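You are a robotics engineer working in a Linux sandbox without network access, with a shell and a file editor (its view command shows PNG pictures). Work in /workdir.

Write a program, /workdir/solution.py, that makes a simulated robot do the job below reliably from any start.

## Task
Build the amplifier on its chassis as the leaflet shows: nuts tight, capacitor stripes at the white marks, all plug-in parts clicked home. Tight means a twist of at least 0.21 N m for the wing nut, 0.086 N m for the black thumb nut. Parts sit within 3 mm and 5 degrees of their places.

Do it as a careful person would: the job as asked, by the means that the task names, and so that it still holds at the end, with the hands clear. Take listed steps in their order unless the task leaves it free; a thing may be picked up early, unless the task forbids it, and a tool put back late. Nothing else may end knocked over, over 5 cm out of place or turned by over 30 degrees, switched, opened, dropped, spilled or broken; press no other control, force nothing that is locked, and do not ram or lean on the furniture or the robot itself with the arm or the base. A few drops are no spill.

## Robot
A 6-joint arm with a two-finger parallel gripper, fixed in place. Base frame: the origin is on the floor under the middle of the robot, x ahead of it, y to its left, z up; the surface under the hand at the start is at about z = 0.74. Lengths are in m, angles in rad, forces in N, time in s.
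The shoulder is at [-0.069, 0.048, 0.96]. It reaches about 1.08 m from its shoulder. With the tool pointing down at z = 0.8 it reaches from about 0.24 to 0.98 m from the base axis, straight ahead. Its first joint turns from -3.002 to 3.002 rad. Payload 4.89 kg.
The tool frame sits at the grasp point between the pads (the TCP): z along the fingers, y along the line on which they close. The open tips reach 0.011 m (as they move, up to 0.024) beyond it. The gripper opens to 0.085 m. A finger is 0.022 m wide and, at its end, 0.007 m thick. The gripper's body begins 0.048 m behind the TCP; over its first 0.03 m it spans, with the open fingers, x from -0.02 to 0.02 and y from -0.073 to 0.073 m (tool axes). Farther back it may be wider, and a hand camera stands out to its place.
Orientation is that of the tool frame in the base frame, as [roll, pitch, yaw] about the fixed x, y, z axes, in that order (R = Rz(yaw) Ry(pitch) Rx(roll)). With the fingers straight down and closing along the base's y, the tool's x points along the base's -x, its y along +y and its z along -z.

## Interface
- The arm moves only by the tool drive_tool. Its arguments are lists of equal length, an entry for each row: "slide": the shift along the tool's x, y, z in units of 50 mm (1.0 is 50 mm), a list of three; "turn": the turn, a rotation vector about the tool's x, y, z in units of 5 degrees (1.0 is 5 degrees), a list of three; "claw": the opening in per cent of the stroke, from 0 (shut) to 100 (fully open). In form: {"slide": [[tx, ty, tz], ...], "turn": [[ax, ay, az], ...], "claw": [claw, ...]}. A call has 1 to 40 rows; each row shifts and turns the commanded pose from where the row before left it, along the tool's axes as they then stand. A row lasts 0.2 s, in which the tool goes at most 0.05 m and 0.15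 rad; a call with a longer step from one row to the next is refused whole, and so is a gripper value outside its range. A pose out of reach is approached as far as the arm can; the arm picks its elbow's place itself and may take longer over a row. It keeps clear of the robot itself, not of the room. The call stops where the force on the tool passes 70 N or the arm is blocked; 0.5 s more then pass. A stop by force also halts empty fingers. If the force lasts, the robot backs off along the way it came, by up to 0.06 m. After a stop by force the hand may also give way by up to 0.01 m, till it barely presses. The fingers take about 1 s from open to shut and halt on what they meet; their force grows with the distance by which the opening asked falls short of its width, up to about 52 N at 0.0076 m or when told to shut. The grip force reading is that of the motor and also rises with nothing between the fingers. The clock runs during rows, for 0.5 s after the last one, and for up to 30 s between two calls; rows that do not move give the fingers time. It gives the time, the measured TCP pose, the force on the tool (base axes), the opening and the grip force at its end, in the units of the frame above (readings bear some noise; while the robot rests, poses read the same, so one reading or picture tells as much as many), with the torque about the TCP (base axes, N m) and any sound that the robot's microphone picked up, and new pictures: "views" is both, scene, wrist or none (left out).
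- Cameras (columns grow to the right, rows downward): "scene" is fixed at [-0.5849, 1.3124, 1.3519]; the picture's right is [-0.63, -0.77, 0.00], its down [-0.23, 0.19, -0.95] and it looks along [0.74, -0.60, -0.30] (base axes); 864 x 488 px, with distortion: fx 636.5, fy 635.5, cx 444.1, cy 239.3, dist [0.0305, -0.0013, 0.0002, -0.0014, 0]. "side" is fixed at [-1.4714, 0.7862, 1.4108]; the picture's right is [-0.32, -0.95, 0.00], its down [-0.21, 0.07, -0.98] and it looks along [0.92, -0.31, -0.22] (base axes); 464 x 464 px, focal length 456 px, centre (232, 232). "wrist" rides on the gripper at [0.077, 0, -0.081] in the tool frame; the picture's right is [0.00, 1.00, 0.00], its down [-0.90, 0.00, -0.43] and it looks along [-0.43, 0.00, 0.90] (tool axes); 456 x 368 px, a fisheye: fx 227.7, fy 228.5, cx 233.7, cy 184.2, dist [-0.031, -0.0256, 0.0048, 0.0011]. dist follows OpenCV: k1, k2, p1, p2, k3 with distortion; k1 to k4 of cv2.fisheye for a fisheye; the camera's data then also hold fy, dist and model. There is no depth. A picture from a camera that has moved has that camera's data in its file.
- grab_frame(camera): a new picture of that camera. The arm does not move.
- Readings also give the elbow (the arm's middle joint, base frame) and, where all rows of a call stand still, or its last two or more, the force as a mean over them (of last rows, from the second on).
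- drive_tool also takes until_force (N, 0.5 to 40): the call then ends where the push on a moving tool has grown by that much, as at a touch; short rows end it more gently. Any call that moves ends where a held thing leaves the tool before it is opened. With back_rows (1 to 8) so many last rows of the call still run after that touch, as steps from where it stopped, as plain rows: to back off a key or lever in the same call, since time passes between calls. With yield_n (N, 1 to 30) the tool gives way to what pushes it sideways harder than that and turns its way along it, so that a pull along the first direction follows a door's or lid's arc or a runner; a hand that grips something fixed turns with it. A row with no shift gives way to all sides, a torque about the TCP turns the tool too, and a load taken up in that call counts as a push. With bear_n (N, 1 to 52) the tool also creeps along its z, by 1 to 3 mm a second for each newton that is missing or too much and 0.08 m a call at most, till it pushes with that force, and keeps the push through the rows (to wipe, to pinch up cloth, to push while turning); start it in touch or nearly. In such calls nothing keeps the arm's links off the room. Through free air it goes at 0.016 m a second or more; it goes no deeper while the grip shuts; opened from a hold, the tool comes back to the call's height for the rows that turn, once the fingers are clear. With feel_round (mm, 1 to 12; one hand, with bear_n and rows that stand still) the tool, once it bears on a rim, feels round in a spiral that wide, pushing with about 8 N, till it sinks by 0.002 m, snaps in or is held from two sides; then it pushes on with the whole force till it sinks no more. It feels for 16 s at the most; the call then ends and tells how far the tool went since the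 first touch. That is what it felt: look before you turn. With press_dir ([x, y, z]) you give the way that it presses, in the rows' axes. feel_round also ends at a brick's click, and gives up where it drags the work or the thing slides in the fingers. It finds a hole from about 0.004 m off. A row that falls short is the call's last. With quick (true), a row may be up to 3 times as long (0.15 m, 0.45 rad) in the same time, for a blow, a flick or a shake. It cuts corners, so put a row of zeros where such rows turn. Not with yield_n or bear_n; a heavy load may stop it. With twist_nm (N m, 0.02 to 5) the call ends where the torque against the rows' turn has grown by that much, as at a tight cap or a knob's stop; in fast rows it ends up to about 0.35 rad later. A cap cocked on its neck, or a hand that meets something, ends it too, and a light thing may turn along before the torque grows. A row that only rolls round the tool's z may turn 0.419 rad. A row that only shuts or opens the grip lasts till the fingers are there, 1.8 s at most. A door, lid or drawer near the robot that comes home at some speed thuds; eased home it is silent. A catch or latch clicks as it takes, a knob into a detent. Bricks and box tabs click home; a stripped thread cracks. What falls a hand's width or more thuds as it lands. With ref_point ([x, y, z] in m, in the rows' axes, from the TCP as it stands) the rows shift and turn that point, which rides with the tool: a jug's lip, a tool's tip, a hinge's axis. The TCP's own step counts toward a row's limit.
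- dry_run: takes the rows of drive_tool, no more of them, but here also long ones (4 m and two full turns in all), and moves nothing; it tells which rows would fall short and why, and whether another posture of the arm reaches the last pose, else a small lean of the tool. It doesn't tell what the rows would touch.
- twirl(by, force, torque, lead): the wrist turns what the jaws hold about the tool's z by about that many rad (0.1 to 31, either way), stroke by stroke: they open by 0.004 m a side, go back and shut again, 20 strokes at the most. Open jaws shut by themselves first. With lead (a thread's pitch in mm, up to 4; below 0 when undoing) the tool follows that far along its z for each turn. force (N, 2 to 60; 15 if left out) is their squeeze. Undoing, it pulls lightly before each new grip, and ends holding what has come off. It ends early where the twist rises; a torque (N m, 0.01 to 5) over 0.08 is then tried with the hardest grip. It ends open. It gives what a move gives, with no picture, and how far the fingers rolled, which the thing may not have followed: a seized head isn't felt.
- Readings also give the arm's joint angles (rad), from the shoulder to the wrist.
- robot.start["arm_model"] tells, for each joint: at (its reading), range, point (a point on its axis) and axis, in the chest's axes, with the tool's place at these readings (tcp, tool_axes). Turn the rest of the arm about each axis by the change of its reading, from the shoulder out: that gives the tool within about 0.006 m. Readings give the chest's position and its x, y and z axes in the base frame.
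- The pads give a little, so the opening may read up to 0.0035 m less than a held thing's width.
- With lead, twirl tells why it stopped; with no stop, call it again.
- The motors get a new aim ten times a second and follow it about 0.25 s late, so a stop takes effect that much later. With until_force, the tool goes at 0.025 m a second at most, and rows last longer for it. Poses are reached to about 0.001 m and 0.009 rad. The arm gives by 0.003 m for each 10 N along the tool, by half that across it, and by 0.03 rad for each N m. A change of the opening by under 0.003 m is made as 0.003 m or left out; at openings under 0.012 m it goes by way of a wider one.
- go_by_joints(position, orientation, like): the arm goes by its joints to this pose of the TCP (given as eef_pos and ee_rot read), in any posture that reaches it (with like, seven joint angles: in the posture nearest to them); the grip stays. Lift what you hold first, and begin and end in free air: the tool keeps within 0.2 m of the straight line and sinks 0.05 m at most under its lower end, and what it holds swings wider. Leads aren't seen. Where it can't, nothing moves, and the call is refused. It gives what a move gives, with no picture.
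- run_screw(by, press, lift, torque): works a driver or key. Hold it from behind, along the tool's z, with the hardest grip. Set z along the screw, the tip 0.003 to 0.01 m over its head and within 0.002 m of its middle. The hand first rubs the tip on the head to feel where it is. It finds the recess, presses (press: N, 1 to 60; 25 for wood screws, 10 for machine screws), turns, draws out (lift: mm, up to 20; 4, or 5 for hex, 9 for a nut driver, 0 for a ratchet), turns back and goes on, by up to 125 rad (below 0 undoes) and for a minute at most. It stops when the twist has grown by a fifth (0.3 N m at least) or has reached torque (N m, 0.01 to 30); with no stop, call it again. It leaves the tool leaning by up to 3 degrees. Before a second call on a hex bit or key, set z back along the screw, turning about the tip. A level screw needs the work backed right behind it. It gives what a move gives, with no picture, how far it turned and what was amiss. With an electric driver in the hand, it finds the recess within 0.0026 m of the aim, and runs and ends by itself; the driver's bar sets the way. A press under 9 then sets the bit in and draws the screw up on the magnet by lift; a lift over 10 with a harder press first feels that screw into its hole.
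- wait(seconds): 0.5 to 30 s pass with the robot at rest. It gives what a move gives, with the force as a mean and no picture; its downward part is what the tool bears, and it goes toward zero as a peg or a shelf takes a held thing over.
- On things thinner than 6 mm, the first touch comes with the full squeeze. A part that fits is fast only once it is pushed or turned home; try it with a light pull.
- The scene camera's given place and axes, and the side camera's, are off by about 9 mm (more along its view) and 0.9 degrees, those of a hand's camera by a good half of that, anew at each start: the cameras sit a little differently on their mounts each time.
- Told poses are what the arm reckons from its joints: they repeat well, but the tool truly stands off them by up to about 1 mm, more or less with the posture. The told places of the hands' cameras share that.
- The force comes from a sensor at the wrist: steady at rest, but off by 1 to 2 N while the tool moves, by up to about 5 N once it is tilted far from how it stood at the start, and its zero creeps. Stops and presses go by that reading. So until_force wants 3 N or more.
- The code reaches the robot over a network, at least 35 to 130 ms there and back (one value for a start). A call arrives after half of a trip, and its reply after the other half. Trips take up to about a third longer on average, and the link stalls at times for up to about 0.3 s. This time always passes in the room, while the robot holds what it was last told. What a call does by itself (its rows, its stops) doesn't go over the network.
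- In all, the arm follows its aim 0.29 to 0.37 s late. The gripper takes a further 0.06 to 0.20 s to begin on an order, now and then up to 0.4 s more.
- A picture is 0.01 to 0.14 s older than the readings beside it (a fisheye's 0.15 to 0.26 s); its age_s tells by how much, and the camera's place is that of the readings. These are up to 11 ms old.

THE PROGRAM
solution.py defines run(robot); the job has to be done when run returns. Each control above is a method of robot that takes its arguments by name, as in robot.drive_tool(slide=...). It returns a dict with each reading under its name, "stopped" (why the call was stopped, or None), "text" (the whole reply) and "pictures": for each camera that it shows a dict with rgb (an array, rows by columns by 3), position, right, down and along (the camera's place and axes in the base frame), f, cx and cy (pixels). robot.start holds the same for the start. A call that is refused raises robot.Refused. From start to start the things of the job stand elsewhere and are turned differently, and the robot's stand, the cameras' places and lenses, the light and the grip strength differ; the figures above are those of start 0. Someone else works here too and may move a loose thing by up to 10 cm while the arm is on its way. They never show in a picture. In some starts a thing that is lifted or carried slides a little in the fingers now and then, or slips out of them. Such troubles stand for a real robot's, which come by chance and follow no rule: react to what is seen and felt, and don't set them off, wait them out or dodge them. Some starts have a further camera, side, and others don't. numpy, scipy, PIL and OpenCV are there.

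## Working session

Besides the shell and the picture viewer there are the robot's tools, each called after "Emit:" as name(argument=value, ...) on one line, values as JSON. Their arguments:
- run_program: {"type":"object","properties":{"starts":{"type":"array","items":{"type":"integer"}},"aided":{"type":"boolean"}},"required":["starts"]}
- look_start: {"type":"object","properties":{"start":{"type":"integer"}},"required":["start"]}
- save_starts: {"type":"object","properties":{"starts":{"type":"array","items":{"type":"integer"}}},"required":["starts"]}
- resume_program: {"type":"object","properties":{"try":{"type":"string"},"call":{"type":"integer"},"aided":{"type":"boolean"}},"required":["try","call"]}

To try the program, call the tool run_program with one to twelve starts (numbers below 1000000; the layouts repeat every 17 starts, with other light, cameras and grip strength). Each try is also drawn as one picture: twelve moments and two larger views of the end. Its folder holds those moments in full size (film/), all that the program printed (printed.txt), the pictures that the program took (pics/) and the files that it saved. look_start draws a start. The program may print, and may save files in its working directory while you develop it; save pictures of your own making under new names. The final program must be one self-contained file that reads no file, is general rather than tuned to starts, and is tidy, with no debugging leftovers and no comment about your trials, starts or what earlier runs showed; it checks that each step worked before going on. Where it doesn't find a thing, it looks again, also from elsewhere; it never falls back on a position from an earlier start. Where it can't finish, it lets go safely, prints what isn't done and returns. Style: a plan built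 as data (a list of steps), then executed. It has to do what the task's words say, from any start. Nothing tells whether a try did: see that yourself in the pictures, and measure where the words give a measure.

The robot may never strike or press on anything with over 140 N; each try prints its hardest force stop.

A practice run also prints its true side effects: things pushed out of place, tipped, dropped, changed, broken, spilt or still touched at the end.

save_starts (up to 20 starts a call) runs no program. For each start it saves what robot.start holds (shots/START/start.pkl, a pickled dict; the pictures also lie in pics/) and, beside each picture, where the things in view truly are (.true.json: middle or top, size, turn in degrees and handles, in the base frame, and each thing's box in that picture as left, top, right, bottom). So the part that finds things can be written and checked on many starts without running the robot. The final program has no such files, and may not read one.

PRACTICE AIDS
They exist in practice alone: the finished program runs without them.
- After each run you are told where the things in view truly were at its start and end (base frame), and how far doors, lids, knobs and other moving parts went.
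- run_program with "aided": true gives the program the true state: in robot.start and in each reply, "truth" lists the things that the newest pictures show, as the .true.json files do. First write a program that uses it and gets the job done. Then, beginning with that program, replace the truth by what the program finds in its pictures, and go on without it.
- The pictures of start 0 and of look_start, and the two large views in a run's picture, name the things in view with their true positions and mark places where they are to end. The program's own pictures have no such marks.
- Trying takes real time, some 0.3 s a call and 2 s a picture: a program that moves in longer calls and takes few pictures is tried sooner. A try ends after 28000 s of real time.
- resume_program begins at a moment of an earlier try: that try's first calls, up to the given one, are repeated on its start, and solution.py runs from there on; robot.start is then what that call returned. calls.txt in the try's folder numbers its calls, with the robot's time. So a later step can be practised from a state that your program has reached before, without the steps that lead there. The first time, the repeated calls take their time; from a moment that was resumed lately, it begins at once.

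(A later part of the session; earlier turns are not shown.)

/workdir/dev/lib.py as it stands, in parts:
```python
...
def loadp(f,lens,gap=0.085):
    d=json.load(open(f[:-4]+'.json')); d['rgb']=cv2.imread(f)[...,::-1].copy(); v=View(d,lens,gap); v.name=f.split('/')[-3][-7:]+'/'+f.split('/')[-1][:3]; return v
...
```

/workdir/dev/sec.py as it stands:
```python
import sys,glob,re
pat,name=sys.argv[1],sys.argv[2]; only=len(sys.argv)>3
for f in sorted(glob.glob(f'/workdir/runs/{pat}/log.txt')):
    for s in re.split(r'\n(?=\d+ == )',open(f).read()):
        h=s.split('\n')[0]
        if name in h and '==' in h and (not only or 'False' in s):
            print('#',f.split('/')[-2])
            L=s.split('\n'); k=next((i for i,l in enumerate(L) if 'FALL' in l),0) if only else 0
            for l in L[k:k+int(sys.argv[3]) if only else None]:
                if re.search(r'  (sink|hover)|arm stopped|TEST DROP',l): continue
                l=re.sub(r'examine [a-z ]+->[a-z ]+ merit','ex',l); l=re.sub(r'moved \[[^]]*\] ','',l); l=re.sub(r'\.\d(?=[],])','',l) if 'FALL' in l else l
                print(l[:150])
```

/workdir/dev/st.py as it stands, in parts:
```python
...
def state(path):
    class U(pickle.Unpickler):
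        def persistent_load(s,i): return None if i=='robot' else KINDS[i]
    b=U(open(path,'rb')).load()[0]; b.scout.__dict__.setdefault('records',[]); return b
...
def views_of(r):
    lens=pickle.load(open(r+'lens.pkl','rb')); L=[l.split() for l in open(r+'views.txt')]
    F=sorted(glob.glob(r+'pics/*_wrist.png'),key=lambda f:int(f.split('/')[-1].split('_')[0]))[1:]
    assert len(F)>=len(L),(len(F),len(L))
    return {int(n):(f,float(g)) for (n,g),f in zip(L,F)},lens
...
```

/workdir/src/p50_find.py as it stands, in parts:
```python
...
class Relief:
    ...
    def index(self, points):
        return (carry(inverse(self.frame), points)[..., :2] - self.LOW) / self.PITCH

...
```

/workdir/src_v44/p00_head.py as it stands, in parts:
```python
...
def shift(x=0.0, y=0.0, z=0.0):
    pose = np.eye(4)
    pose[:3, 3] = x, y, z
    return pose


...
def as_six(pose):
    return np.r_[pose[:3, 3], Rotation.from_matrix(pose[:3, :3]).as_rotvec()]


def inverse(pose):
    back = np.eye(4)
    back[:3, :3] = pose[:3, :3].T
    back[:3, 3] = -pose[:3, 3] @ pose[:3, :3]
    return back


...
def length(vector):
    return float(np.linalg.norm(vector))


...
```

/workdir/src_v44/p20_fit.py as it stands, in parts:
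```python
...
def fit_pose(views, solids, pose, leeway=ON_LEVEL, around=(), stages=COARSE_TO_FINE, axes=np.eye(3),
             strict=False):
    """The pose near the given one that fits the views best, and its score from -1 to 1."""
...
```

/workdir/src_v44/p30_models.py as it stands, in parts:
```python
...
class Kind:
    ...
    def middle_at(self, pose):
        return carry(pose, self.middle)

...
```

```bash
cd /workdir; ls runs/046_start77/pics | grep png | sed 's/_wrist.png//' | tr '\n' ' '; ls runs/046_start77/film; awk '$1>=800 && $1<=1000' runs/046_start77/calls.txt | awk '{printf "%s:%s:%s ", $1,$2,substr($4,1,2)}' | head -c 100
```

```text
000_scene.png 000_side.png 000 004 006 009 011 014 016 019 021 023 026 029 032 034 037 039 042 045 048 050 053 055 058 071 1000 1002 1005 1007 1010 1012 1014 1016 1018 1020 1022 1024 1026 1028 1031 1033 1035 1037 1039 1041 1043 1045 1047 1049 1051 1053 1055 1057 1059 1061 1063 1065 1067 1069 1071 1073 1075 1077 1079 1081 1085 1087 1089 1091 1093 1095 1097 1099 1101 1103 1105 1107 1109 110 1111 1113 1116 1118 1120 1122 1124 1126 1128 112 1131 1133 1135 1137 1139 1141 1143 1145 1147 1149 114 1151 1153 1155 1157 1159 1161 1163 1165 1167 1169 1171 1173 1175 1177 1179 117 1181 1183 1186 1188 1191 1193 1195 1197 1199 119 1201 1203 1205 1207 1209 1211 1213 1215 1217 1219 1221 1223 1225 1227 1229 1231 1233 1236 1238 1240 1242 1244 1246 1248 1250 1252 1254 1256 1258 1260 1262 1264 1266 1268 1270 1272 1274 1276 1278 1280 1282 1284 1286 1288 1290 1293 1295 1297 1299 1301 1303 1305 1307 1309 1311 1313 1315 1317 1319 1321 1324 1326 1328 132 1330 1332 1334 1336 1338 1340 1342 1344 1346 1348 1350 1353 1355 1357 1359 1361 1363 1365 1367 1369 1371 1373 1375 1377 1379 1381 1383 1385 1387 1389 1391 1393 1395 1397 1399 1401 1403 1405 1407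 1409 1411 1413 1415 1417 1420 1422 1424 1426 1428 1431 1433 1435 1437 1439 1441 1443 1445 1447 1449 1451 1453 1455 1457 1459 1461 1463 1465 1467 1469 1471 1473 1475 1477 1479 1481 1483 1485 1487 1489 1491 1494 1496 1498 1500 1502 1504 1506 1508 1510 1512 1514 1516 1518 1520 1522 1524 167 169 172 174 176 188 206 208 210 212 215 239 241 243 254 359 361 363 365 367 379 396 398 400 402 404 427 429 432 443 665 667 669 671 674 696 698 700 723 725 727 737 840 842 844 846 848 859 888 890 892 894 896 907 946 948 950 952 954 956 958 960 962 965 967 969 971 973 975 978 980 982 984 986 988 991 993 995 998 00_0s.png
01_55s.png
02_137s.png
03_269s.png
04_421s.png
05_647s.png
06_894s.png
07_1102s.png
08_1359s.png
09_1863s.png
10_2294s.png
11_2754s.png
800:1414.3:dr 801:1414.4:gr 802:1415.6:go 803:1417.0:dr 804:1418.5:dr 805:1420.0:dr 806:1421.5:dr 80
```

View /workdir/runs/046_start77/film.png

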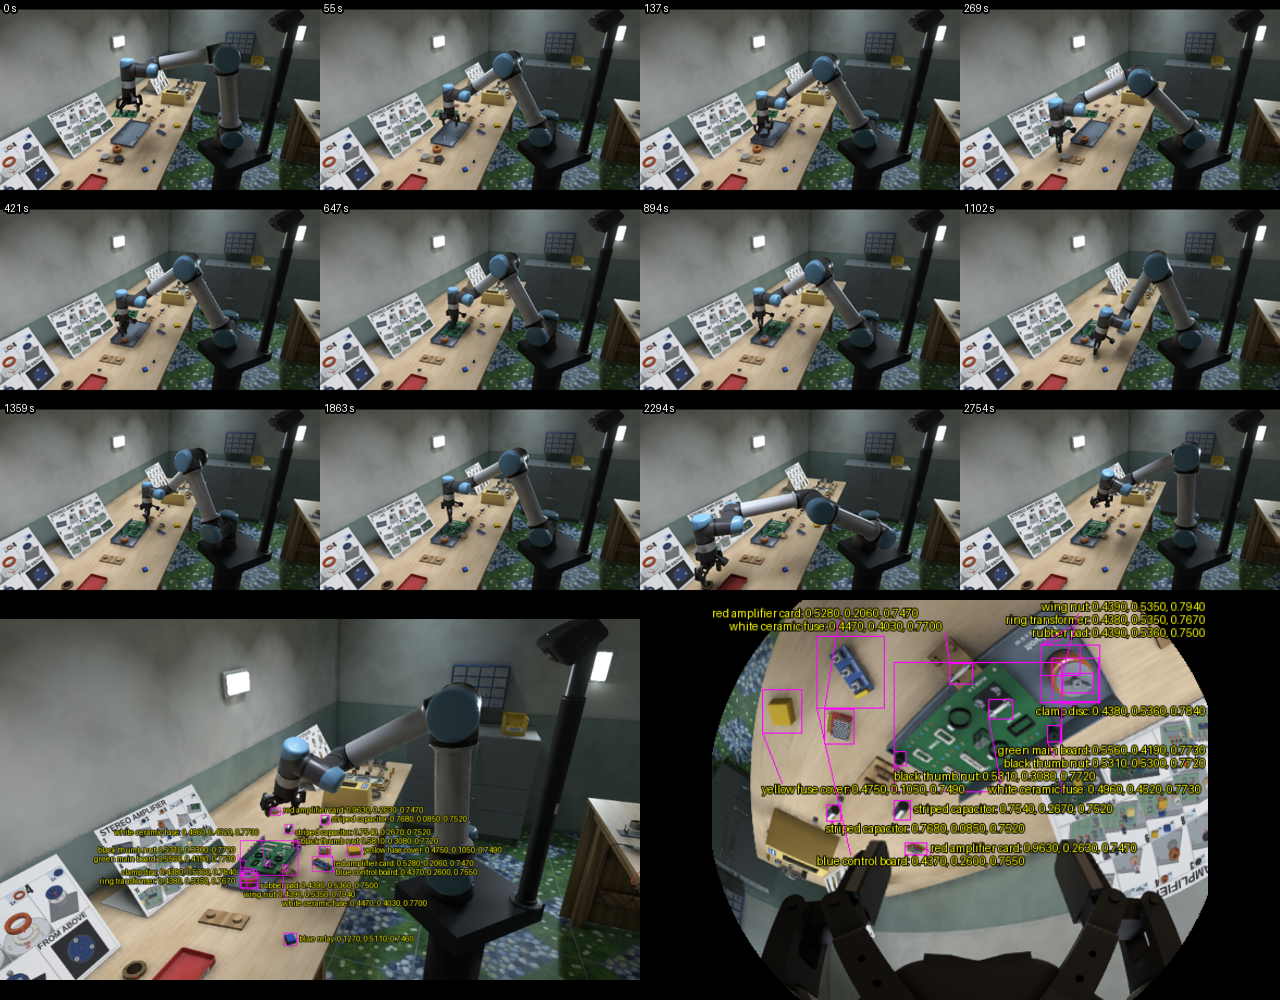

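```bash
cd /workdir; python - <<'E'
import cv2,numpy as np
def im(n,c=None,k=1):
    a=cv2.imread(f'/workdir/runs/046_start77/pics/{n}_wrist.png')
    if c: a=cv2.resize(a[c[1]-46:c[1]+46,c[0]-57:c[0]+57],(456,368),interpolation=cv2.INTER_CUBIC)
    a=(255*(a/255.)**.75).astype(np.uint8); cv2.putText(a,str(n),(5,15),0,.6,(255,255,255)); return a
ims=[im(859,(234,235)),im(888),im(907,(234,235)),im(946),im(948),im(950)]
cv2.imwrite('/workdir/pics/a.png',np.vstack([np.hstack(ims[:3]),np.hstack(ims[3:])]))
E
awk '$1>=835 && $1<=900' runs/046_start77/calls.txt | awk '{printf "%s:%s:%s ", $1,$2,substr($4,1,2)}'
```

```text
835:1469.8:gr 836:1474.0:dr 837:1474.0:gr 838:1475.0:dr 839:1477.9:dr 840:1479.7:dr 841:1481.0:dr 842:1482.3:dr 843:1484.2:dr 844:1485.8:dr 845:1490.8:dr 846:1492.1:dr 847:1493.0:dr 848:1493.0:gr 849:1494.2:go 850:1495.6:dr 851:1497.1:dr 852:1498.6:dr 853:1500.1:dr 854:1502.3:dr 855:1503.6:dr 856:1505.1:dr 857:1507.1:dr 858:1508.1:dr 859:1510.4:dr 860:1511.7:dr 861:1513.2:dr 862:1514.8:dr 863:1516.3:dr 864:1517.8:dr 865:1519.3:dr 866:1520.9:dr 867:1522.4:dr 868:1523.9:dr 869:1525.5:dr 870:1527.0:dr 871:1528.5:dr 872:1530.0:dr 873:1531.5:dr 874:1533.1:dr 875:1534.6:dr 876:1536.1:dr 877:1537.8:dr 878:1539.9:dr 879:1542.3:dr 880:1544.8:dr 881:1546.7:dr 882:1548.0:dr 883:1549.5:dr 884:1553.1:dr 885:1555.4:dr 886:1555.5:gr 887:1558.0:dr 888:1558.1:gr 889:1560.4:dr 890:1560.4:gr 891:1564.9:dr 892:1564.9:gr 893:1569.0:dr 894:1569.0:gr 895:1574.7:dr 896:1574.8:gr 897:1581.5:dr 898:1581.5:gr 899:1584.7:dr 900:1584.7:gr 
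```

View /workdir/pics/a.png

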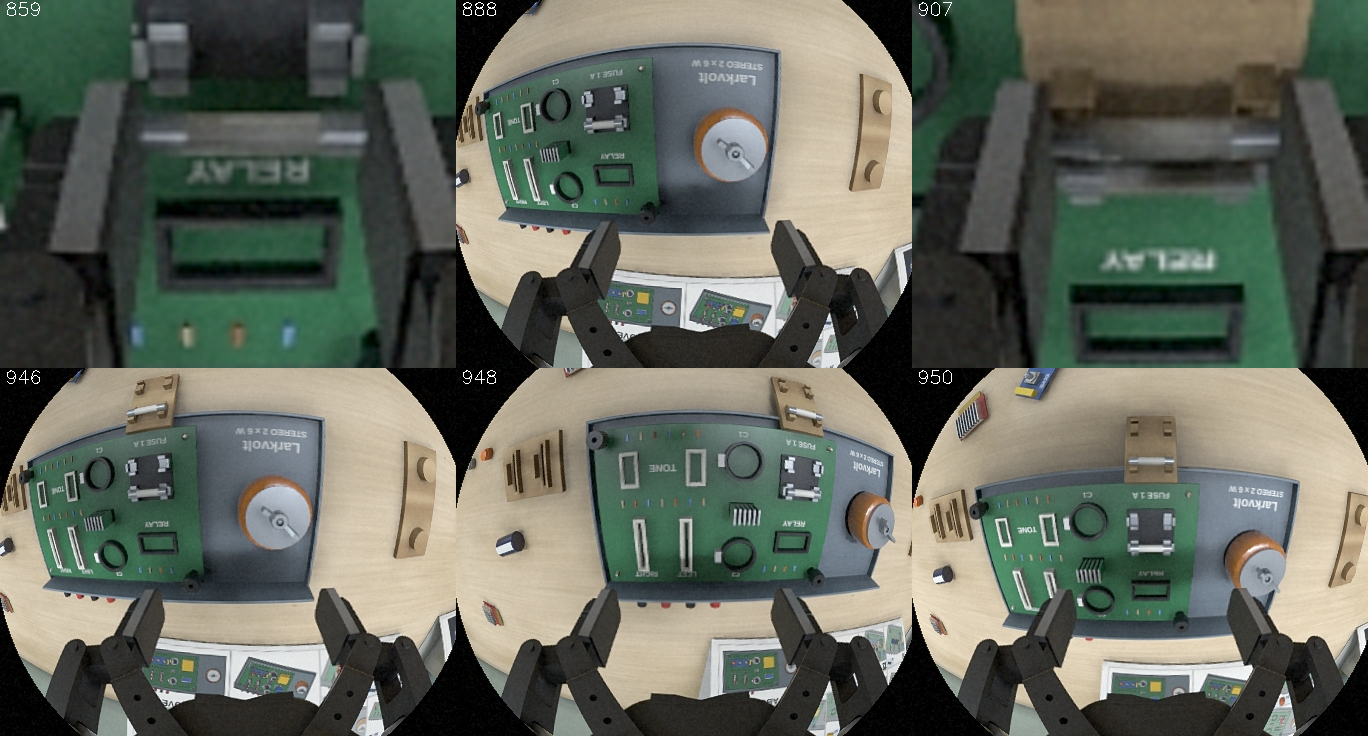

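```bash
cd /workdir; python - <<'E'
import cv2,numpy as np
def im(n,c=None,k=1):
    a=cv2.imread(f'/workdir/runs/046_start77/pics/{n}_wrist.png')
    if c: a=cv2.resize(a[c[1]-55:c[1]+55,c[0]-68:c[0]+68],(456,368),interpolation=cv2.INTER_CUBIC)
    a=(255*(a/255.)**.75).astype(np.uint8); cv2.putText(a,str(n),(5,15),0,.6,(255,255,255)); return a
ims=[im(844,(234,175)),im(846,(234,175)),im(848,(234,195)),im(892,(234,175)),im(894,(234,175)),im(896,(234,195))]
cv2.imwrite('/workdir/pics/a.png',np.vstack([np.hstack(ims[:3]),np.hstack(ims[3:])]))
E
grep -h -A8 "== .* fuse clock" runs/042_start5[0-7]/log.txt | grep -E "take|hover|hold" | cut -c1-170 | head -40
```

```text
751  take cost -0.43 lean 0/0 w32 tip [-1.0, -0.0, 16.0]
760    hover [0.1, -0.0, 0.0] 0.41 gap 0.0319 F [0.6, -0.1, -1.3]
764   hold [0.6, 0.0, -0.1] [0.0, 0.0, -0.0] 0.09 [1.8, -0.0, -1.8] [0.0, -0.0, -0.0] 0.11 | true amic fuse d[-1.0, -1.2, -0.6] tilt 15
795  take cost -0.43 lean 0/0 w32 tip [-1.0, -0.0, 16.0]
804    hover [0.0, -0.0, -0.0] 0.30 gap 0.0319 F [1.1, -0.2, -1.5]
808   hold [0.7, -0.1, -0.0] [-0.0, -0.0, 0.1] 0.15 [1.4, -0.1, -1.0] [-0.2, -0.0, 0.2] 0.17 | true amic fuse d[-0.6, -0.8, 0.2] tilt 15
823  take cost -0.43 lean 0/0 w32 tip [-1.0, 0.0, 16.0]
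832    hover [-0.1, 0.0, -0.0] 0.39 gap 0.0319 F [-0.7, 0.7, -0.5]
836   hold [0.4, -0.1, -0.1] [-0.0, 0.0, 0.0] 0.16 [1.2, -0.0, -1.3] [-0.0, 0.0, 0.0] 0.18 | true amic fuse d[0.2, -0.0, -0.0] tilt 14
938  take cost -0.43 lean 0/0 w32 tip [-1.0, 0.0, 16.0]
947    hover [0.1, -0.0, -0.0] 0.37 gap 0.0319 F [0.0, -0.7, -0.7]
951   hold [0.4, -0.2, -0.1] [0.0, -0.0, -0.1] 0.18 [1.9, -0.0, -2.4] [0.3, 0.0, -0.4] 0.24 | true amic fuse d[-0.4, -0.1, -0.1] tilt 15
740  take cost -0.42 lean 0/0 w32 tip [-1.0, -0.0, 16.0]
749    hover [0.0, 0.1, 0.0] 0.26 gap 0.032 F [0.4, 0.3, -0.1]
753   hold [0.8, 0.0, -0.0] [-0.0, -0.0, 0.1] 0.15 [2.1, 0.2, -2.0] [0.0, 0.0, -0.0] 0.17 | true amic fuse d[0.6, -0.2, 0.6] tilt 14
781  take cost -0.42 lean 0/0 w32 tip [-1.0, 0.0, 16.0]
790    hover [-0.0, 0.1, 0.0] 0.32 gap 0.032 F [0.2, 0.4, 0.0]
794   hold [0.6, -0.0, -0.1] [0.0, 0.0, 0.0] 0.13 [2.8, 0.1, -3.4] [0.1, 0.0, -0.2] 0.17 | true amic fuse d[0.1, 0.3, 0.5] tilt 15
748  take cost -0.42 lean 0/0 w32 tip [-1.0, 0.0, 16.0]
757    hover [-0.1, -0.0, 0.0] 0.35 gap 0.032 F [0.2, -0.4, -0.3]
761   hold [1.4, -0.3, -0.0] [-0.0, -0.0, 0.0] -0.02 [2.4, -0.4, -1.3] [-0.2, 0.0, 0.3] 0.05 | true amic fuse d[-0.7, -0.4, -0.2] tilt 14
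790  take cost -0.42 lean 0/0 w32 tip [-1.0, -0.0, 16.0]
799    hover [0.1, 0.1, 0.0] 0.29 gap 0.032 F [-0.5, -0.4, -1.0]
803   hold [1.2, -0.2, -0.1] [0.0, 0.0, -0.0] 0.39 [2.5, -0.3, -1.9] [-0.1, -0.0, 0.0] 0.40 | true amic fuse d[-1.1, -0.3, -0.1] tilt 15
896  take cost -0.42 lean 0/0 w32 tip [-1.0, -0.0, 16.0]
905    hover [0.1, 0.0, -0.0] 0.30 gap 0.0321 F [-0.5, 0.3, -1.7]
909   hold [0.0, -0.0, -0.1] [-0.0, -0.0, 0.2] 0.17 [0.7, -0.0, -1.1] [-0.2, 0.0, 0.3] 0.20 | true amic fuse d[-0.2, -0.5, 0.0] tilt 14
939  take cost -0.42 lean 0/0 w32 tip [-1.0, 0.0, 16.0]
948    hover [0.2, -0.1, -0.0] 0.20 gap 0.0321 F [-0.4, -0.2, -1.3]
952   hold [0.4, -0.0, -0.2] [-0.0, 0.0, 0.0] 0.35 [1.3, -0.0, -1.6] [0.1, -0.0, -0.1] 0.42 | true amic fuse d[0.1, -0.5, 0.2] tilt 15
814  take cost -0.43 lean 0/0 w32 tip [-1.0, 0.0, 16.0]
823    hover [0.2, -0.1, -0.0] 0.31 gap 0.032 F [-0.1, 0.1, 0.1]
827   hold [0.4, 0.0, -0.1] [0.0, 0.0, -0.0] 0.16 [1.2, -0.1, -1.2] [-0.0, -0.0, 0.0] 0.18 | true amic fuse d[-1.1, -0.9, 0.4] tilt 14
856  take cost -0.43 lean 0/0 w32 tip [-1.0, 0.0, 16.0]
865    hover [0.1, -0.0, -0.0] 0.33 gap 0.032 F [0.8, -0.6, -0.5]
869   hold [0.2, -0.1, 0.0] [0.0, -0.0, -0.1] 0.29 [0.6, -0.1, -0.6] [0.2, 0.0, -0.2] 0.30 | true amic fuse d[-0.7, -0.8, -0.5] tilt 15
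```

View /workdir/pics/a.png

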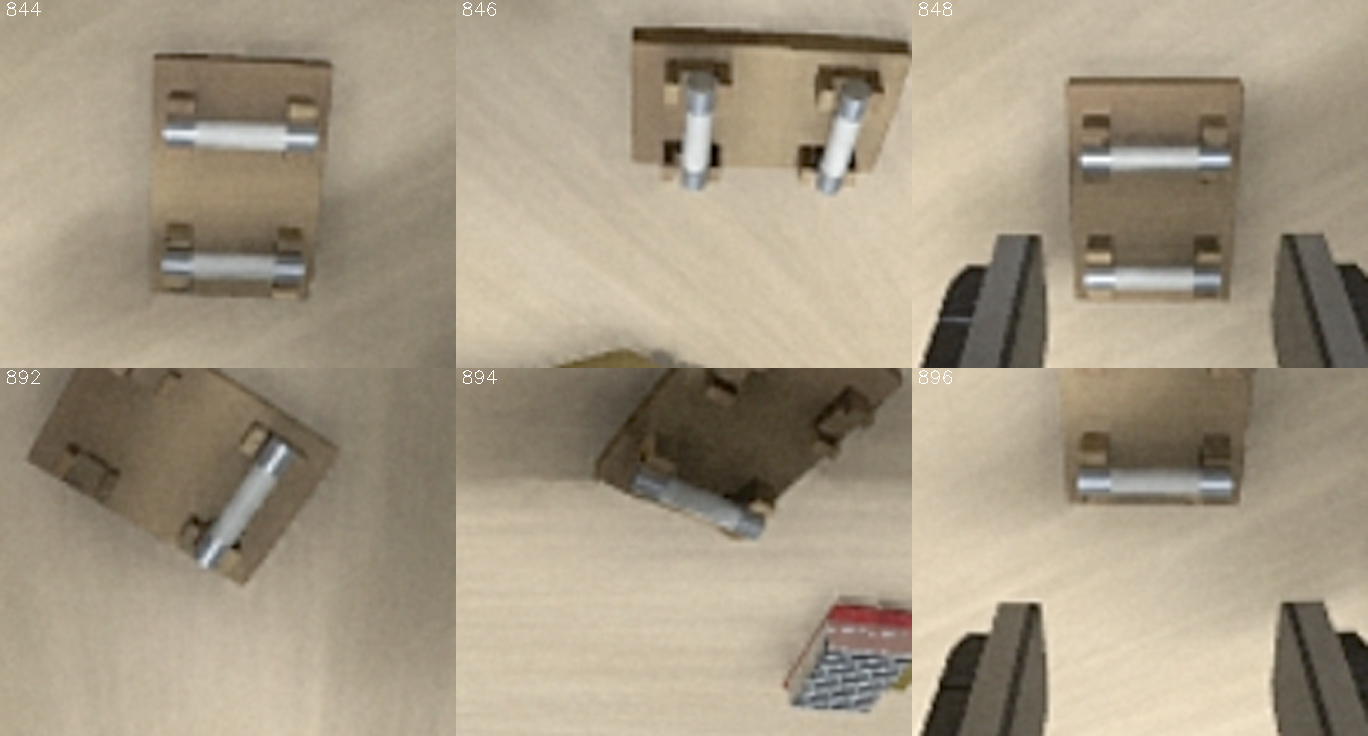

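```bash
cd /workdir; python - <<'E'
import glob,re,collections
D=collections.defaultdict(list)
for f in sorted(glob.glob('/workdir/runs/04[12]*/log.txt')):
    for s in re.split(r'\n(?=\d+ == )',open(f).read()):
        h=s.split('\n')[0]
        m=re.search(r'== (?:\w+ )?(relay|cover|capacitor|amplifier card|board|grey knob|knob) clock',h)
        if not m: continue
        L=s.split('\n'); k=[i for i,l in enumerate(L) if 'lined' in l]
        if not k: continue
        l=next((l for l in L[k[-1]:] if 'sink' in l),None)
        if not l: continue
        p=[(float(a),int(b),c) for a,b,c in re.findall(r'(-?[\d.]+):(-?\d+)(\*?)',l)]
        first=next((x for x in p if x[1]>=4),None)
        D[m.group(1).split()[-1]].append(f"{first[0] if first else None}>{p[-2][0]}:{p[-2][1]}>{p[-1][0]}{p[-1][2]}")
for k,v in D.items(): print(k,' '.join(v))
E
```

```text
relay 4.9>4.8:13>0.9* 5.2>5.2:28>0.3* 2.2>1.9:24>0.9* 5.1>5.3:28>0.4* 1.8>1.5:27>0.4* 1.8>1.6:20>0.7* 4.9>5.1:30>4.9 5.0>4.7:19>0.7* 1.8>1.5:30>0.5* 1.8>1.6:27>1.5
cover 1.7>1.5:22>0.6* 1.9>1.8:18>0.9* 2.2>2.0:15>1.1* 1.9>1.8:18>1.0* 1.8>1.9:20>1.0* 10.8>3.7:28>3.4 2.2>2.1:9>1.1* 10.5>4.2:28>3.9 1.8>1.5:16>0.7* 10.3>2.2:13>1.1*
capacitor 6.2>3.3:15>0.1* 6.2>3.1:22>-0.3* 6.6>3.4:15>-0.1* 6.7>3.5:20>0.0* 6.5>3.5:21>-0.1* 6.6>3.4:18>0.1* 6.3>3.6:12>0.9* 6.3>3.3:19>-0.1* 6.4>3.5:21>-0.4* 8.3>3.5:24>-0.2* 6.5>3.6:15>0.2* 6.0>3.8:12>0.9* 6.4>3.4:19>-0.3* 7.9>3.7:23>-0.3* 6.1>3.3:14>0.3* 7.2>3.9:14>0.2* 6.4>3.3:24>-0.3* 7.4>3.4:23>-0.3* 6.3>3.0:24>-0.6* 6.5>3.4:21>-0.2*
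card 5.7>3.4:13>0.3* 6.0>2.9:18>-0.6* 6.1>2.7:23>-0.7* 5.4>2.8:13>-0.7* 6.2>4.0:12>1.6* 6.2>4.3:12>1.4* 6.6>3.5:18>0.1* 6.2>3.9:12>0.1* 6.1>2.4:20>-0.2* 5.2>1.9:10>0.5* 6.2>3.6:13>0.2* 7.7>4.2:19>0.6* 6.2>3.6:19>0.1* 6.4>4.3:12>1.7* 6.2>3.8:18>0.4* 6.7>3.9:23>0.4* 4.9>2.8:13>-0.1* 6.0>3.9:11>1.5* 7.3>3.5:25>0.2* 6.4>4.1:15>0.5*
board 3.1>0.5:20>-0.1* 3.9>3.4:29>3.3 4.3>3.3:11>0.2* 0.9>0.5:31>-0.5* 1.3>0.9:20>0.1* 3.3>1.2:28>0.2* 3.2>3.1:16>0.2* 4.5>4.4:29>4.4 2.4>1.4:24>0.5* 3.9>3.9:7>0.0*
knob 1.0>0.8:17>-0.3* 0.9>0.8:16>-0.3* 0.8>0.5:25>-0.2* 1.1>0.8:26>-0.2* 6.2>-0.6:19>-1.3* 0.5>0.4:13>-0.6* 0.8>0.7:13>-0.5* 0.6>0.4:26>-0.4* 0.3>0.0:25>-0.7* 0.6>0.4:14>-0.4* 7.0>0.4:23>-0.5* 0.5>0.2:17>-0.4* 1.0>0.8:14>-0.3* 7.9>1.0:12>-0.1* 6.7>0.2:19>-0.8* 0.9>0.7:21>-0.6* 0.8>0.6:16>-0.3* 0.2>0.3:14>-0.4* 0.9>0.7:22>-0.4* 0.6>0.3:29>-1.2* 7.0>0.1:23>-0.7* 0.1>-0.0:16>-0.9* 0.9>0.7:13>-0.3* 0.6>0.4:16>-0.7* 0.8>-0.2:23>-1.3* 6.3>-0.4:26>-1.5* 0.9>0.7:21>-0.4* 0.7>0.5:16>-0.5* 1.2>1.1:11>-0.1* 0.4>0.2:18>-0.5*
```

```bash
cd /workdir; python - <<'E'
import glob,re,collections
for f in sorted(glob.glob('/workdir/runs/04[12]*/log.txt')):
    S=re.split(r'\n(?=\d+ == )',open(f).read())
    for i,s in enumerate(S):
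        h=s.split('\n')[0]
        if 'control board clock' in h:
            print('#',f.split('/')[-2])
            for l in s.split('\n')[1:]:
                if re.search('take|hold|lined|base|FEEL',l): print('   ',re.sub(r'^\d+ +','',l)[:150])
                if 'sink' in l: print('    ',l[l.index('sink'):][:34],'...',l[-45:])
            if i+1<len(S): print('    NEXT',[l for l in S[i+1].split('\n') if ' base ' in l][:1])
E
```

```text
# 041_start39
    take cost -0.91 lean 0/0 w13 tip [5.0, 0.0, 11.5]
    hold [-0.6, 0.2, 0.2] [0.1, -0.2, -0.1] 0.47 [-0.8, 0.2, 0.6] [0.2, -0.7, -0.1] 0.46 | true rol board d[-0.1, -0.1, 0.4] tilt 0
    lined up: off [0.2, -0.1] [-2.9, -4.2, -3.8]
    base [-1.4, -0.2, -0.0] 0.17
     sink 4.9:-0 3.7:3 3.1:6 0.7:5 0.7: ... 10 0.6:15 0.5:20 -0.1:21* F [-6.0, 4.0, 21.8]
    NEXT ['2652   base [-1.9, -0.2, -0.0] 0.42']
# 041_start41
    take cost -0.89 lean 0/0 w13 tip [5.0, 0.0, 11.5]
    hold [0.3, 0.3, -0.0] [0.0, 0.1, -0.0] 0.40 [0.7, 0.3, -0.4] [0.2, 0.4, 0.1] 0.39 | true rol board d[0.8, 0.6, 0.7] tilt 0
    lined up: off [-0.2, 0.3] [1.7, -3.3, 3.4]
    base [0.1, 0.4, -0.0] 0.54
     sink 4.8:0 4.1:3 3.9:7 3.5:12 3.4: ... :19 3.4:24 3.4:29 3.3:33 F [-9.9, -5.6, 33.3]
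     sink -2.1:-0 -4.1:0 -5.6:2 -5.6:7  ... -6.0:28 -6.5:32 -7.0:36* F [-6.5, -5.3, 35.7]
    NEXT ['1632   base [-2.1, -0.6, 0.0] 0.44']
# 042_start46
    take cost -0.89 lean 0/0 w13 tip [5.0, 0.0, 11.5]
    hold [0.3, -0.3, -0.1] [0.0, 0.0, -0.0] 0.45 [0.3, -0.3, -0.0] [0.2, -0.1, 0.0] 0.45 | true rol board d[0.8, -0.3, -0.2] tilt 0
    lined up: off [0.0, -0.0] [-0.2, -0.2, -5.4]
    base [0.1, 0.1, -0.0] 0.38
     sink 5.0:1 4.3:4 3.5:8 3.3:11 0.2: ... .3:4 3.5:8 3.3:11 0.2:14* F [-5.3, 4.3, 14.9]
    NEXT ['1191   base [-1.8, -0.4, -0.0] 0.34']
# 042_start47
    take cost -0.90 lean 0/0 w13 tip [5.0, 0.0, 11.5]
    hold [-0.6, 0.3, 0.3] [-0.1, -0.2, 0.3] 0.54 [-0.7, 0.3, 0.4] [-0.3, -0.6, 0.3] 0.53 | true rol board d[-0.4, -0.5, -0.6] tilt 0
    lined up: off [-0.4, -0.2] [-0.6, -3.3, 2.0]
    base [-0.4, -0.4, -0.0] 0.30
     sink 4.4:0 3.3:0 1.5:1 0.9:5 0.8:1 ... 3 0.6:26 0.5:31 -0.5:33* F [-5.9, -0.5, 32.1]
    NEXT ['1204   base [-1.8, -0.4, -0.0] 0.47']
# 042_start48
    take cost -0.88 lean 0/0 w13 tip [5.0, 0.0, 11.5]
    hold [-0.4, 0.4, 0.3] [0.0, -0.0, 0.3] 0.35 [-0.9, 0.4, 1.2] [0.5, -1.1, 0.2] 0.37 | true rol board d[-0.6, 0.0, 0.7] tilt 1
    lined up: off [-0.2, 0.2] [2.0, -1.9, -0.7]
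    base [1.6, 1.1, -0.0] 0.50
     sink 5.7:-0 3.8:1 1.3:2 1.3:5 1.1: ... :10 1.0:15 0.9:20 0.1:24* F [-8.9, 2.2, 22.8]
    NEXT ['1135   base [-2.2, -0.3, 0.0] 0.49']
# 042_start51
    take cost -0.89 lean 0/0 w13 tip [5.0, 0.0, 11.5]
    hold [-0.1, -0.1, -0.3] [0.0, -0.1, 0.2] 0.39 [-0.2, -0.2, -0.2] [0.0, -0.7, 0.3] 0.41 | true rol board d[-0.3, -0.7, 0.2] tilt 0
    lined up: off [-0.1, -0.0] [1.6, -0.5, 2.4]
    base [0.3, 0.5, -0.0] 0.56
     sink 4.8:-0 3.8:2 3.3:5 1.5:6 1.5: ... 19 1.3:24 1.2:28 0.2:31* F [-7.7, -0.6, 29.4]
    NEXT ['1240   base [-1.9, -0.2, -0.0] 0.35']
# 042_start53
    take cost -0.90 lean 0/0 w13 tip [5.0, 0.0, 11.5]
    hold [-0.8, 0.3, -0.2] [-0.0, -0.1, -0.0] 0.31 [-1.9, 0.3, 1.3] [-0.3, -1.8, -0.1] 0.31 | true rol board d[1.3, 0.4, -0.1] tilt 0
    lined up: off [0.1, 0.1] [1.7, -4.3, 1.8]
    base [0.5, 0.7, 0.0] 0.15
     sink 5.1:0 4.1:3 3.2:7 3.2:11 3.1: ... 2:7 3.2:11 3.1:16 0.2:14* F [-7.5, 3.4, 14.0]
    NEXT ['1136   base [-1.9, -0.6, 0.0] 0.22']
# 042_start54
    take cost -0.92 lean 0/0 w13 tip [5.0, 0.0, 11.5]
    hold [0.8, -0.3, 0.4] [-0.0, -0.1, 0.0] 0.51 [0.6, -0.3, 0.7] [-0.1, -0.4, 0.0] 0.49 | true rol board d[-0.2, -0.5, -0.5] tilt 0
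    lined up: off [0.2, 0.1] [1.6, -5.2, 0.6]
    base [1.0, 0.2, -0.0] 0.31
     sink 4.9:0 4.5:5 4.5:9 4.5:13 4.4: ... 4:19 4.4:24 4.4:29 4.4:35 F [-3.5, 4.8, 33.7]
    FEEL [-3.4, -0.9, -4.9] h -0.5 push 1 snap
    NEXT ['1303   base [-2.1, -0.5, -0.0] 0.31']
# 042_start56
    take cost -0.91 lean 0/0 w13 tip [5.0, 0.0, 11.5]
    hold [-0.3, 0.0, 0.1] [-0.0, -0.4, -0.2] 0.47 [-0.4, 0.1, 0.2] [-0.1, -1.0, -0.2] 0.49 | true rol board d[0.4, -0.2, -0.0] tilt 0
    lined up: off [0.0, -0.3] [1.7, -2.2, 6.1]
    base [-0.4, 0.2, -0.0] 0.24
     sink 5.2:-0 3.1:0 2.4:4 2.0:7 1.8: ... 5 1.5:19 1.4:24 0.5:27* F [-10.3, -4.6, 25.4]
    NEXT ['1356   base [-2.0, -0.4, -0.0] 0.42']
# 042_start57
    take cost -0.87 lean 0/0 w13 tip [5.0, 0.0, 11.5]
    hold [0.7, -0.0, -0.1] [-0.1, -0.2, -0.0] 0.43 [0.5, -0.0, 0.2] [-0.5, -0.8, 0.0] 0.41 | true rol board d[-0.1, -0.7, -0.3] tilt 0
    lined up: off [0.1, -0.5] [-0.5, 1.4, 1.3]
    base [0.3, 0.8, 0.0] 0.23
     sink 5.3:-0 4.2:3 3.9:7 0.0:5* F [ ...  5.3:-0 4.2:3 3.9:7 0.0:5* F [-3.2, 3.8, 5.3]
    NEXT ['1290   base [-1.7, -0.5, 0.0] 0.29']
```

```bash
cd /workdir; cat dev/st.py; ls runs/042_start46 | tr '\n' ' ' | cut -c1-1500; tail -12 runs/042_start46/views.txt | tr '\n' ' '; ls runs/042_start46/pics | grep png | sort -n | tail -14 | tr '\n' ' '
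```

```text
from lib import *
def state(path):
    class U(pickle.Unpickler):
        def persistent_load(s,i): return None if i=='robot' else KINDS[i]
    b=U(open(path,'rb')).load()[0]; b.scout.__dict__.setdefault('records',[]); return b
import glob,re
def views_of(r):
    lens=pickle.load(open(r+'lens.pkl','rb')); L=[l.split() for l in open(r+'views.txt')]
    F=sorted(glob.glob(r+'pics/*_wrist.png'),key=lambda f:int(f.split('/')[-1].split('_')[0]))[1:]
    assert len(F)>=len(L),(len(F),len(L))
    return {int(n):(f,float(g)) for (n,g),f in zip(L,F)},lens
def show(m): return None if m is None else f'c{m.cost:.2f} {lean_of(m.source@m.hold)/DEG:.0f}/{lean_of(m.goal@m.hold)/DEG:.0f} w{m.width*1e3:.0f} tip {np.round(carry(m.hold,[0,0,tip_depth(m.width)])*1e3,1).tolist()}'
calls.txt film film.png final.png lens.pkl log.txt o0039_exrubberpad.jpg o0054_holdrubberpad.jpg o0055_base.jpg o0089_exringtransformer.jpg o0102_holdringtransformer.jpg o0103_base.jpg o0135_exclampdisc.jpg o0149_holdclampdisc.jpg o0150_base.jpg o0167_exwingnut.jpg o0191_exwingnut.jpg o0203_holdwingnut.jpg o0204_base.jpg o0296_exmainboard.jpg o0309_holdmainboard.jpg o0310_base.jpg o0326_exthumbnut.jpg o0330_exthumbnut.jpg o0357_exthumbnut.jpg o0370_holdthumbnut.jpg o0371_base.jpg o0612_exthumbnut.jpg o0616_exthumbnut.jpg o0620_exthumbnut.jpg o0624_exthumbnut.jpg o0646_exthumbnut.jpg o0673_exthumbnut.jpg o0686_holdthumbnut.jpg o0687_base.jpg o0796_exfuse.jpg o0809_holdfuse.jpg o0810_base.jpg o0841_exfuse.jpg o0854_holdfuse.jpg o0855_base.jpg o0883_exrelay.jpg o0908_exrelay.jpg o0920_holdrelay.jpg o0921_base.jpg o0940_exfusecover.jpg o0953_holdfusecover.jpg o0954_base.jpg o0975_excapacitor.jpg o1000_excapacitor.jpg o1014_holdcapacitor.jpg o1015_base.jpg o1036_excapacitor.jpg o1061_excapacitor.jpg o1075_holdcapacitor.jpg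 o1076_base.jpg o1093_examplifiercard.jpg o1105_holdamplifiercard.jpg o1106_base.jpg o1121_examplifiercard.jpg o1133_holdamplifiercard.jpg o1134_base.jpg o1149_excontrolboard.jpg o1162_holdcontrolboard.jpg o1163_base.jpg o1177_exgreyknob.jpg o1190_holdgreyknob.jpg o1191_base.jpg o1210_exgreyknob.jpg o1223_holdgreyknob.jpg o1224_base.jpg o1246_exorangeknob.jpg o1259_holdorangeknob.jpg o1260_base.jpg pics printed.txt solution.py st0035.pkl st0085.pkl st0131.pkl st0
1177 0.0851 1179 0.0227 1190 0.0157 1208 0.0851 1210 0.0851 1212 0.023 1223 0.0147 1244 0.0851 1246 0.0851 1248 0.0237 1259 0.016 1281 0.0851 1228_wrist.png 1241_wrist.png 1243_wrist.png 1245_wrist.png 1257_wrist.png 1275_wrist.png 1277_wrist.png 1279_wrist.png 1290_wrist.png 1311_wrist.png 1313_wrist.png 1316_wrist.png 1327_wrist.png 1349_wrist.png 
```

```bash
cd /workdir; cat > dev/t_seat.py <<'E'
from st import *
import collections
D=collections.defaultdict(list)
for r in sorted(glob.glob('/workdir/runs/042*/')):
    sts=sorted(glob.glob(r+'st*.pkl'))
    if 'left: 0' not in open(r+'log.txt').read(): continue
    b=state(sts[-1]); V,lens=views_of(r); w=b.world
    log=open(r+'log.txt').read()
    board=w.fitted(BOARD)
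    # all views that look at the board from near, after each part was fitted
    heads=[(int(m.group(1)),m.group(2)) for m in re.finditer(r'(\d+) == (.*?) clock',log)]
    ns=[n for n in V if f'\n{n+1}   base' in log or f'\n{n}   base' in log]+[max(V)]
    views={n:loadp(V[n][0],lens,V[n][1]) for n in ns if n>heads[7][0]}
    fitted=[t for t in w.things if t.fitted]
    for n,v in views.items():
        done=[name for k,name in heads if k<n][:-1] if n!=max(V) else [name for k,name in heads]
        steps=[s for s in PLAN if s.name in done]
        def poseof(s,B): return (B@inverse(PLAN[4].seat) if s.base is CHASSIS else B if s.base is BOARD else B@PLAN[15].seat@shift(-.0019,-.0004,0))@s.seat
        sc=lambda B,wo:[(s.kind.solids,poseof(s,B)) for s in steps if s is not wo]+[(CHASSIS.solids,B@inverse(PLAN[4].seat))]
        B,f=fit_pose([v],BOARD.solids,board.pose,around=sc(board.pose,PLAN[4]))
        if f<.2: continue
        for s in steps:
            if s.kind in(WING_NUT,BOARD) or s.kind is FUSE and 'fuse cover' in done: continue
            P0=poseof(s,B)
            if length(s.kind.middle_at(P0)-v.eye)>.26: continue
            P,f=fit_pose([v],s.kind.solids,P0,around=sc(B,s))
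            if f>.2: D[s.name].append(np.r_[((s.kind.middle_at(P)-s.kind.middle_at(P0))@B[:3,:3])[:2]*1e3,as_six(P@inverse(P0))[5]/DEG])
for k,v in D.items(): v=np.array(v); print(f'{k:30s}',len(v),np.median(v,0).round(2),v.std(0).round(2))
E
cd dev; time python t_seat.py
```

```text
clamp disc on the transformer  47 [-0.2  -0.07 -0.2 ] [0.4  0.57 0.55]
back thumb nut                 46 [-0.41  0.21  0.01] [0.73 1.03 0.04]
front thumb nut                53 [ 0.25  0.22 -0.01] [0.44 0.5  0.06]
rubber pad on the bolt         31 [-0.37 -0.06 -0.01] [0.51 0.47 0.05]
back fuse                      13 [ 0.1  -0.02  0.59] [0.37 0.17 1.88]
front fuse                     8 [-0.08 -0.04 -0.1 ] [0.16 0.1  1.02]
relay                          44 [-0.19 -0.24  0.32] [0.19 0.37 1.73]
fuse cover                     41 [ 0.02 -0.28  0.14] [0.16 0.27 0.44]
back capacitor                 31 [-0.06 -0.59  2.15] [0.49 0.78 3.92]
right amplifier card           11 [-0.07 -0.05 -0.12] [1.01 0.55 0.8 ]
control board                  18 [-1.99 -0.25 -0.15] [0.15 0.14 0.21]
front capacitor                24 [ 0.09  0.5  -3.7 ] [1.03 0.46 2.23]
left amplifier card            18 [-0.06 -0.12 -0.24] [0.49 0.57 0.54]
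left grey knob                 14 [-0.17  0.34  0.02] [0.2  0.15 0.05]
middle grey knob               7 [ 2.29  0.79 -0.01] [1.34 0.45 0.05]
orange knob                    4 [-0.26  0.15 -0.01] [0.09 0.19 0.01]
real	0m27.341s
user	0m26.980s
sys	0m0.135s
```

```bash
cd /workdir; python - <<'E'
import glob,re,collections
n=0
for f in sorted(glob.glob('/workdir/runs/0[34]*/log.txt')):
    t=open(f).read(); S=re.split(r'\n(?=\d+ == )',t); k=len(S)-1
    ev=[]
    for s in S:
        h=s.split('\n')[0]
        for l in s.split('\n'):
            if '!!' in l and ('left the tool' in l or 'has left' in l or 'has slid' in l) and 'TEST' not in l: ev.append(re.sub(r'\d+ == | (clock|real).*','',h)+(' SLID' if 'slid' in l else ' DROP'+''.join(re.findall(r'row (\d+)',l))))
    if k>3: print(f.split('/')[-2],k,ev)
E
```

```text
038_start3 9 ['wing nut DROP9']
039_start3 22 []
040_start34 6 ['rubber pad on the bolt DROP2']
040_start35 6 []
040_start36 5 []
040_start37 6 []
040_start38 6 ['rubber pad on the bolt DROP4']
040_start39 6 []
040_start40 6 []
040_start41 6 []
040_start42 6 []
040_start43 6 []
040_start44 9 []
040_start45 14 []
041_start34 9 []
041_start35 6 ['rubber pad on the bolt DROP23']
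041_start36 9 []
041_start37 9 []
041_start38 9 []
041_start39 22 ['ring transformer on the pad SLID', 'ring transformer on the pad SLID', 'ring transformer on the pad SLID']
041_start40 6 []
041_start41 19 []
041_start42 10 ['ring transformer on the pad DROP6']
041_start43 6 []
041_start44 15 []
041_start45 11 []
042_start46 19 []
042_start47 20 ['fuse cover DROP4']
042_start48 19 []
042_start49 9 ['wing nut DROP6']
042_start50 9 ['wing nut DROP15']
042_start51 19 []
042_start52 18 ['rubber pad on the bolt DROP10', 'back thumb nut DROP4']
042_start53 19 []
042_start54 20 []
042_start55 9 []
042_start56 22 ['right amplifier card SLID']
042_start57 22 ['orange knob SLID', 'orange knob SLID', 'orange knob SLID']
043_start58 6 []
043_start59 11 []
045_start62 14 ['back fuse DROP4', 'control board DROP4', 'fuse cover DROP16']
045_start63 14 []
045_start64 14 []
045_start65 14 []
045_start66 14 []
045_start67 14 ['fuse cover DROP4']
045_start68 14 []
045_start69 14 []
045_start70 14 []
045_start71 14 []
045_start72 14 ['back capacitor DROP4']
045_start73 14 []
```

```bash
cd /workdir; python dev/sec.py '045_start6[35]' 'wing nut' 30; python dev/sec.py '045_start73' 'wing nut' 30; grep -h -A25 "== wing nut" runs/045*/log.txt | grep FALL | cut -c1-140
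```

```text
# 045_start63
253   FALL at [-115, 145, 63] truly [([-144, 158, 5], 90)]
259  ex 0.84 at [-144.8, 157.8, 5.3] z [-0.3, 1.0, 0.0]  | true wing nut d[-0.5, -0.0, -0.2] tilt 90
259  take cost -0.55 lean 1/1 w32 tip [-1.5, 4.8, 15.5]
265   stop: stopped in row 1: the held thing left the tool; the commande [0.7, -0.5, 0.8] 0.0227
267 !! Setback: the fingers did not close on the wing nut.
274  ex 0.85 at [-143.0, 158.1, 6.1] z [-0.3, 1.0, -0.0]  | true wing nut d[-0.1, -0.1, 0.6] tilt 90
274  take cost -0.72 lean 0/0 w32 tip [-1.4, 4.8, 13.5]
280   stop: stopped in row 1: the held thing left the tool; the commande [0.1, -0.4, 2.1] 0.0205
282 !! Setback: the fingers did not close on the wing nut.
283 RESULT wing nut False
# 045_start65
124   FALL at [-221, -114, 57] truly [([-227, -140, 6], 124)]
130  ex 0.66 at [-227.1, -141.2, 5.3] z [0.0, 0.8, -0.6]  | true wing nut d[0.0, -0.7, -0.7] tilt 124
130 !! Setback: there is no room to grip the wing nut.
137  ex 0.68 at [-227.3, -141.3, 5.6] z [0.0, 0.8, -0.5]  | true wing nut d[-0.1, -0.6, -0.4] tilt 124
137 !! Setback: there is no room to grip the wing nut.
138 RESULT wing nut False
# 045_start73
615   FALL at [-85, 108, 92] truly [([-48, 113, 6], 90)]
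621  ex 0.76 at [-47.3, 113.4, 6.1] z [-0.3, 1.0, -0.0]  | true wing nut d[0.9, -0.5, 0.1] tilt 90
621  take cost -0.71 lean 0/0 w32 tip [1.4, -4.8, 13.5]
649  ex 0.89 at [-218.7, 24.4, 6.1] z [-0.3, 1.0, -0.0]  | true wing nut d[0.6, -0.5, 0.1] tilt 90
649  take cost 0.20 lean 45/31 w32 tip [0.5, -1.9, 7.0]
658 !! Setback: the fingers did not close on the wing nut.
665  ex 0.89 at [-217.8, 25.1, 6.1] z [-0.3, 1.0, -0.0]  | true wing nut d[0.8, 0.4, 0.1] tilt 90
665  take cost 0.19 lean 45/31 w32 tip [0.5, -1.9, 7.0]
673 !! Setback: the fingers did not close on the wing nut.
674 RESULT wing nut False
62   FALL at [-117.8, -0.7, 141.0] truly [([-227.3, -33.7, 7.3], 0)]
82   FALL at [-117.8, -0.7, 141.0] truly [([-227.3, -33.7, 7.3], 0)]
116   FALL at [399.8, -63.7, 81.7] truly [([397.2, -75.0, 12.3], 160), ([395.0, -44.6, 12.3], 45)]
253   FALL at [-115.7, 145.9, 63.0] truly [([-144.4, 158.2, 5.5], 90)]
311   FALL at [-165.0, 15.6, 116.4] truly [([-317.6, 27.4, 11.5], 26)]
595   FALL at [324.5, -220.8, 79.1] truly [([366.1, -135.8, 11.9], 90), ([327.7, -210.3, 12.9], 90)]
124   FALL at [-221.7, -114.9, 57.9] truly [([-227.6, -140.8, 6.0], 124)]
166   FALL at [-142.6, 4.5, 117.4] truly [([-297.5, 2.8, 12.0], 27)]
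62   FALL at [-231.7, 110.3, 148.0] truly [([-96.8, 117.0, 7.8], 0)]
110   FALL at [95.7, -14.2, 117.9] truly [([82.3, 26.0, 22.8], 0)]
834   FALL at [-410.3, 90.4, 68.6] truly [([-254.8, 162.6, 6.3], 90)]
877   FALL at [-117.7, 0.1, 90.0] truly [([-165.1, -17.1, 18.3], 36)]
915   FALL at [-170.9, -62.3, 81.5] truly [([-171.0, -53.2, 8.3], 180)]
958   FALL at [350.6, 23.9, 103.9] truly [([329.7, -58.5, 12.3], 90), ([369.9, 27.1, 13.3], 90)]
525   FALL at [-219.1, 54.6, 59.3] truly [([-259.5, 77.3, 5.6], 124)]
547   FALL at [-219.1, 54.6, 59.3] truly [([-259.5, 77.3, 5.6], 124)]
582   FALL at [-232.4, -98.7, 64.0] truly [([-191.9, -161.8, 6.6], 90), ([-319.9, -202.0, 7.6], 90)]
323   FALL at [-207.3, 136.4, 69.4] truly [([-214.5, 164.6, 7.4], 0)]
408   FALL at [75.2, -34.4, 130.5] truly [([232.5, -2.0, 6.4], 90), ([511.0, 50.6, 7.4], 0)]
886   FALL at [-118.4, -1.1, 140.1] truly [([-180.0, -34.1, 7.8], 0)]
527   FALL at [-394.0, -69.7, 79.7] truly [([-361.1, 16.9, 5.5], 90)]
581   FALL at [31.6, 39.1, 112.5] truly [([145.2, 40.9, 24.5], 108), ([335.4, 10.5, 19.5], 0)]
615   FALL at [-85.7, 108.0, 92.1] truly [([-48.3, 113.2, 6.0], 90)]
701   FALL at [-117.7, -0.7, 96.7] truly [([-184.3, -39.4, 24.0], 27)]
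```

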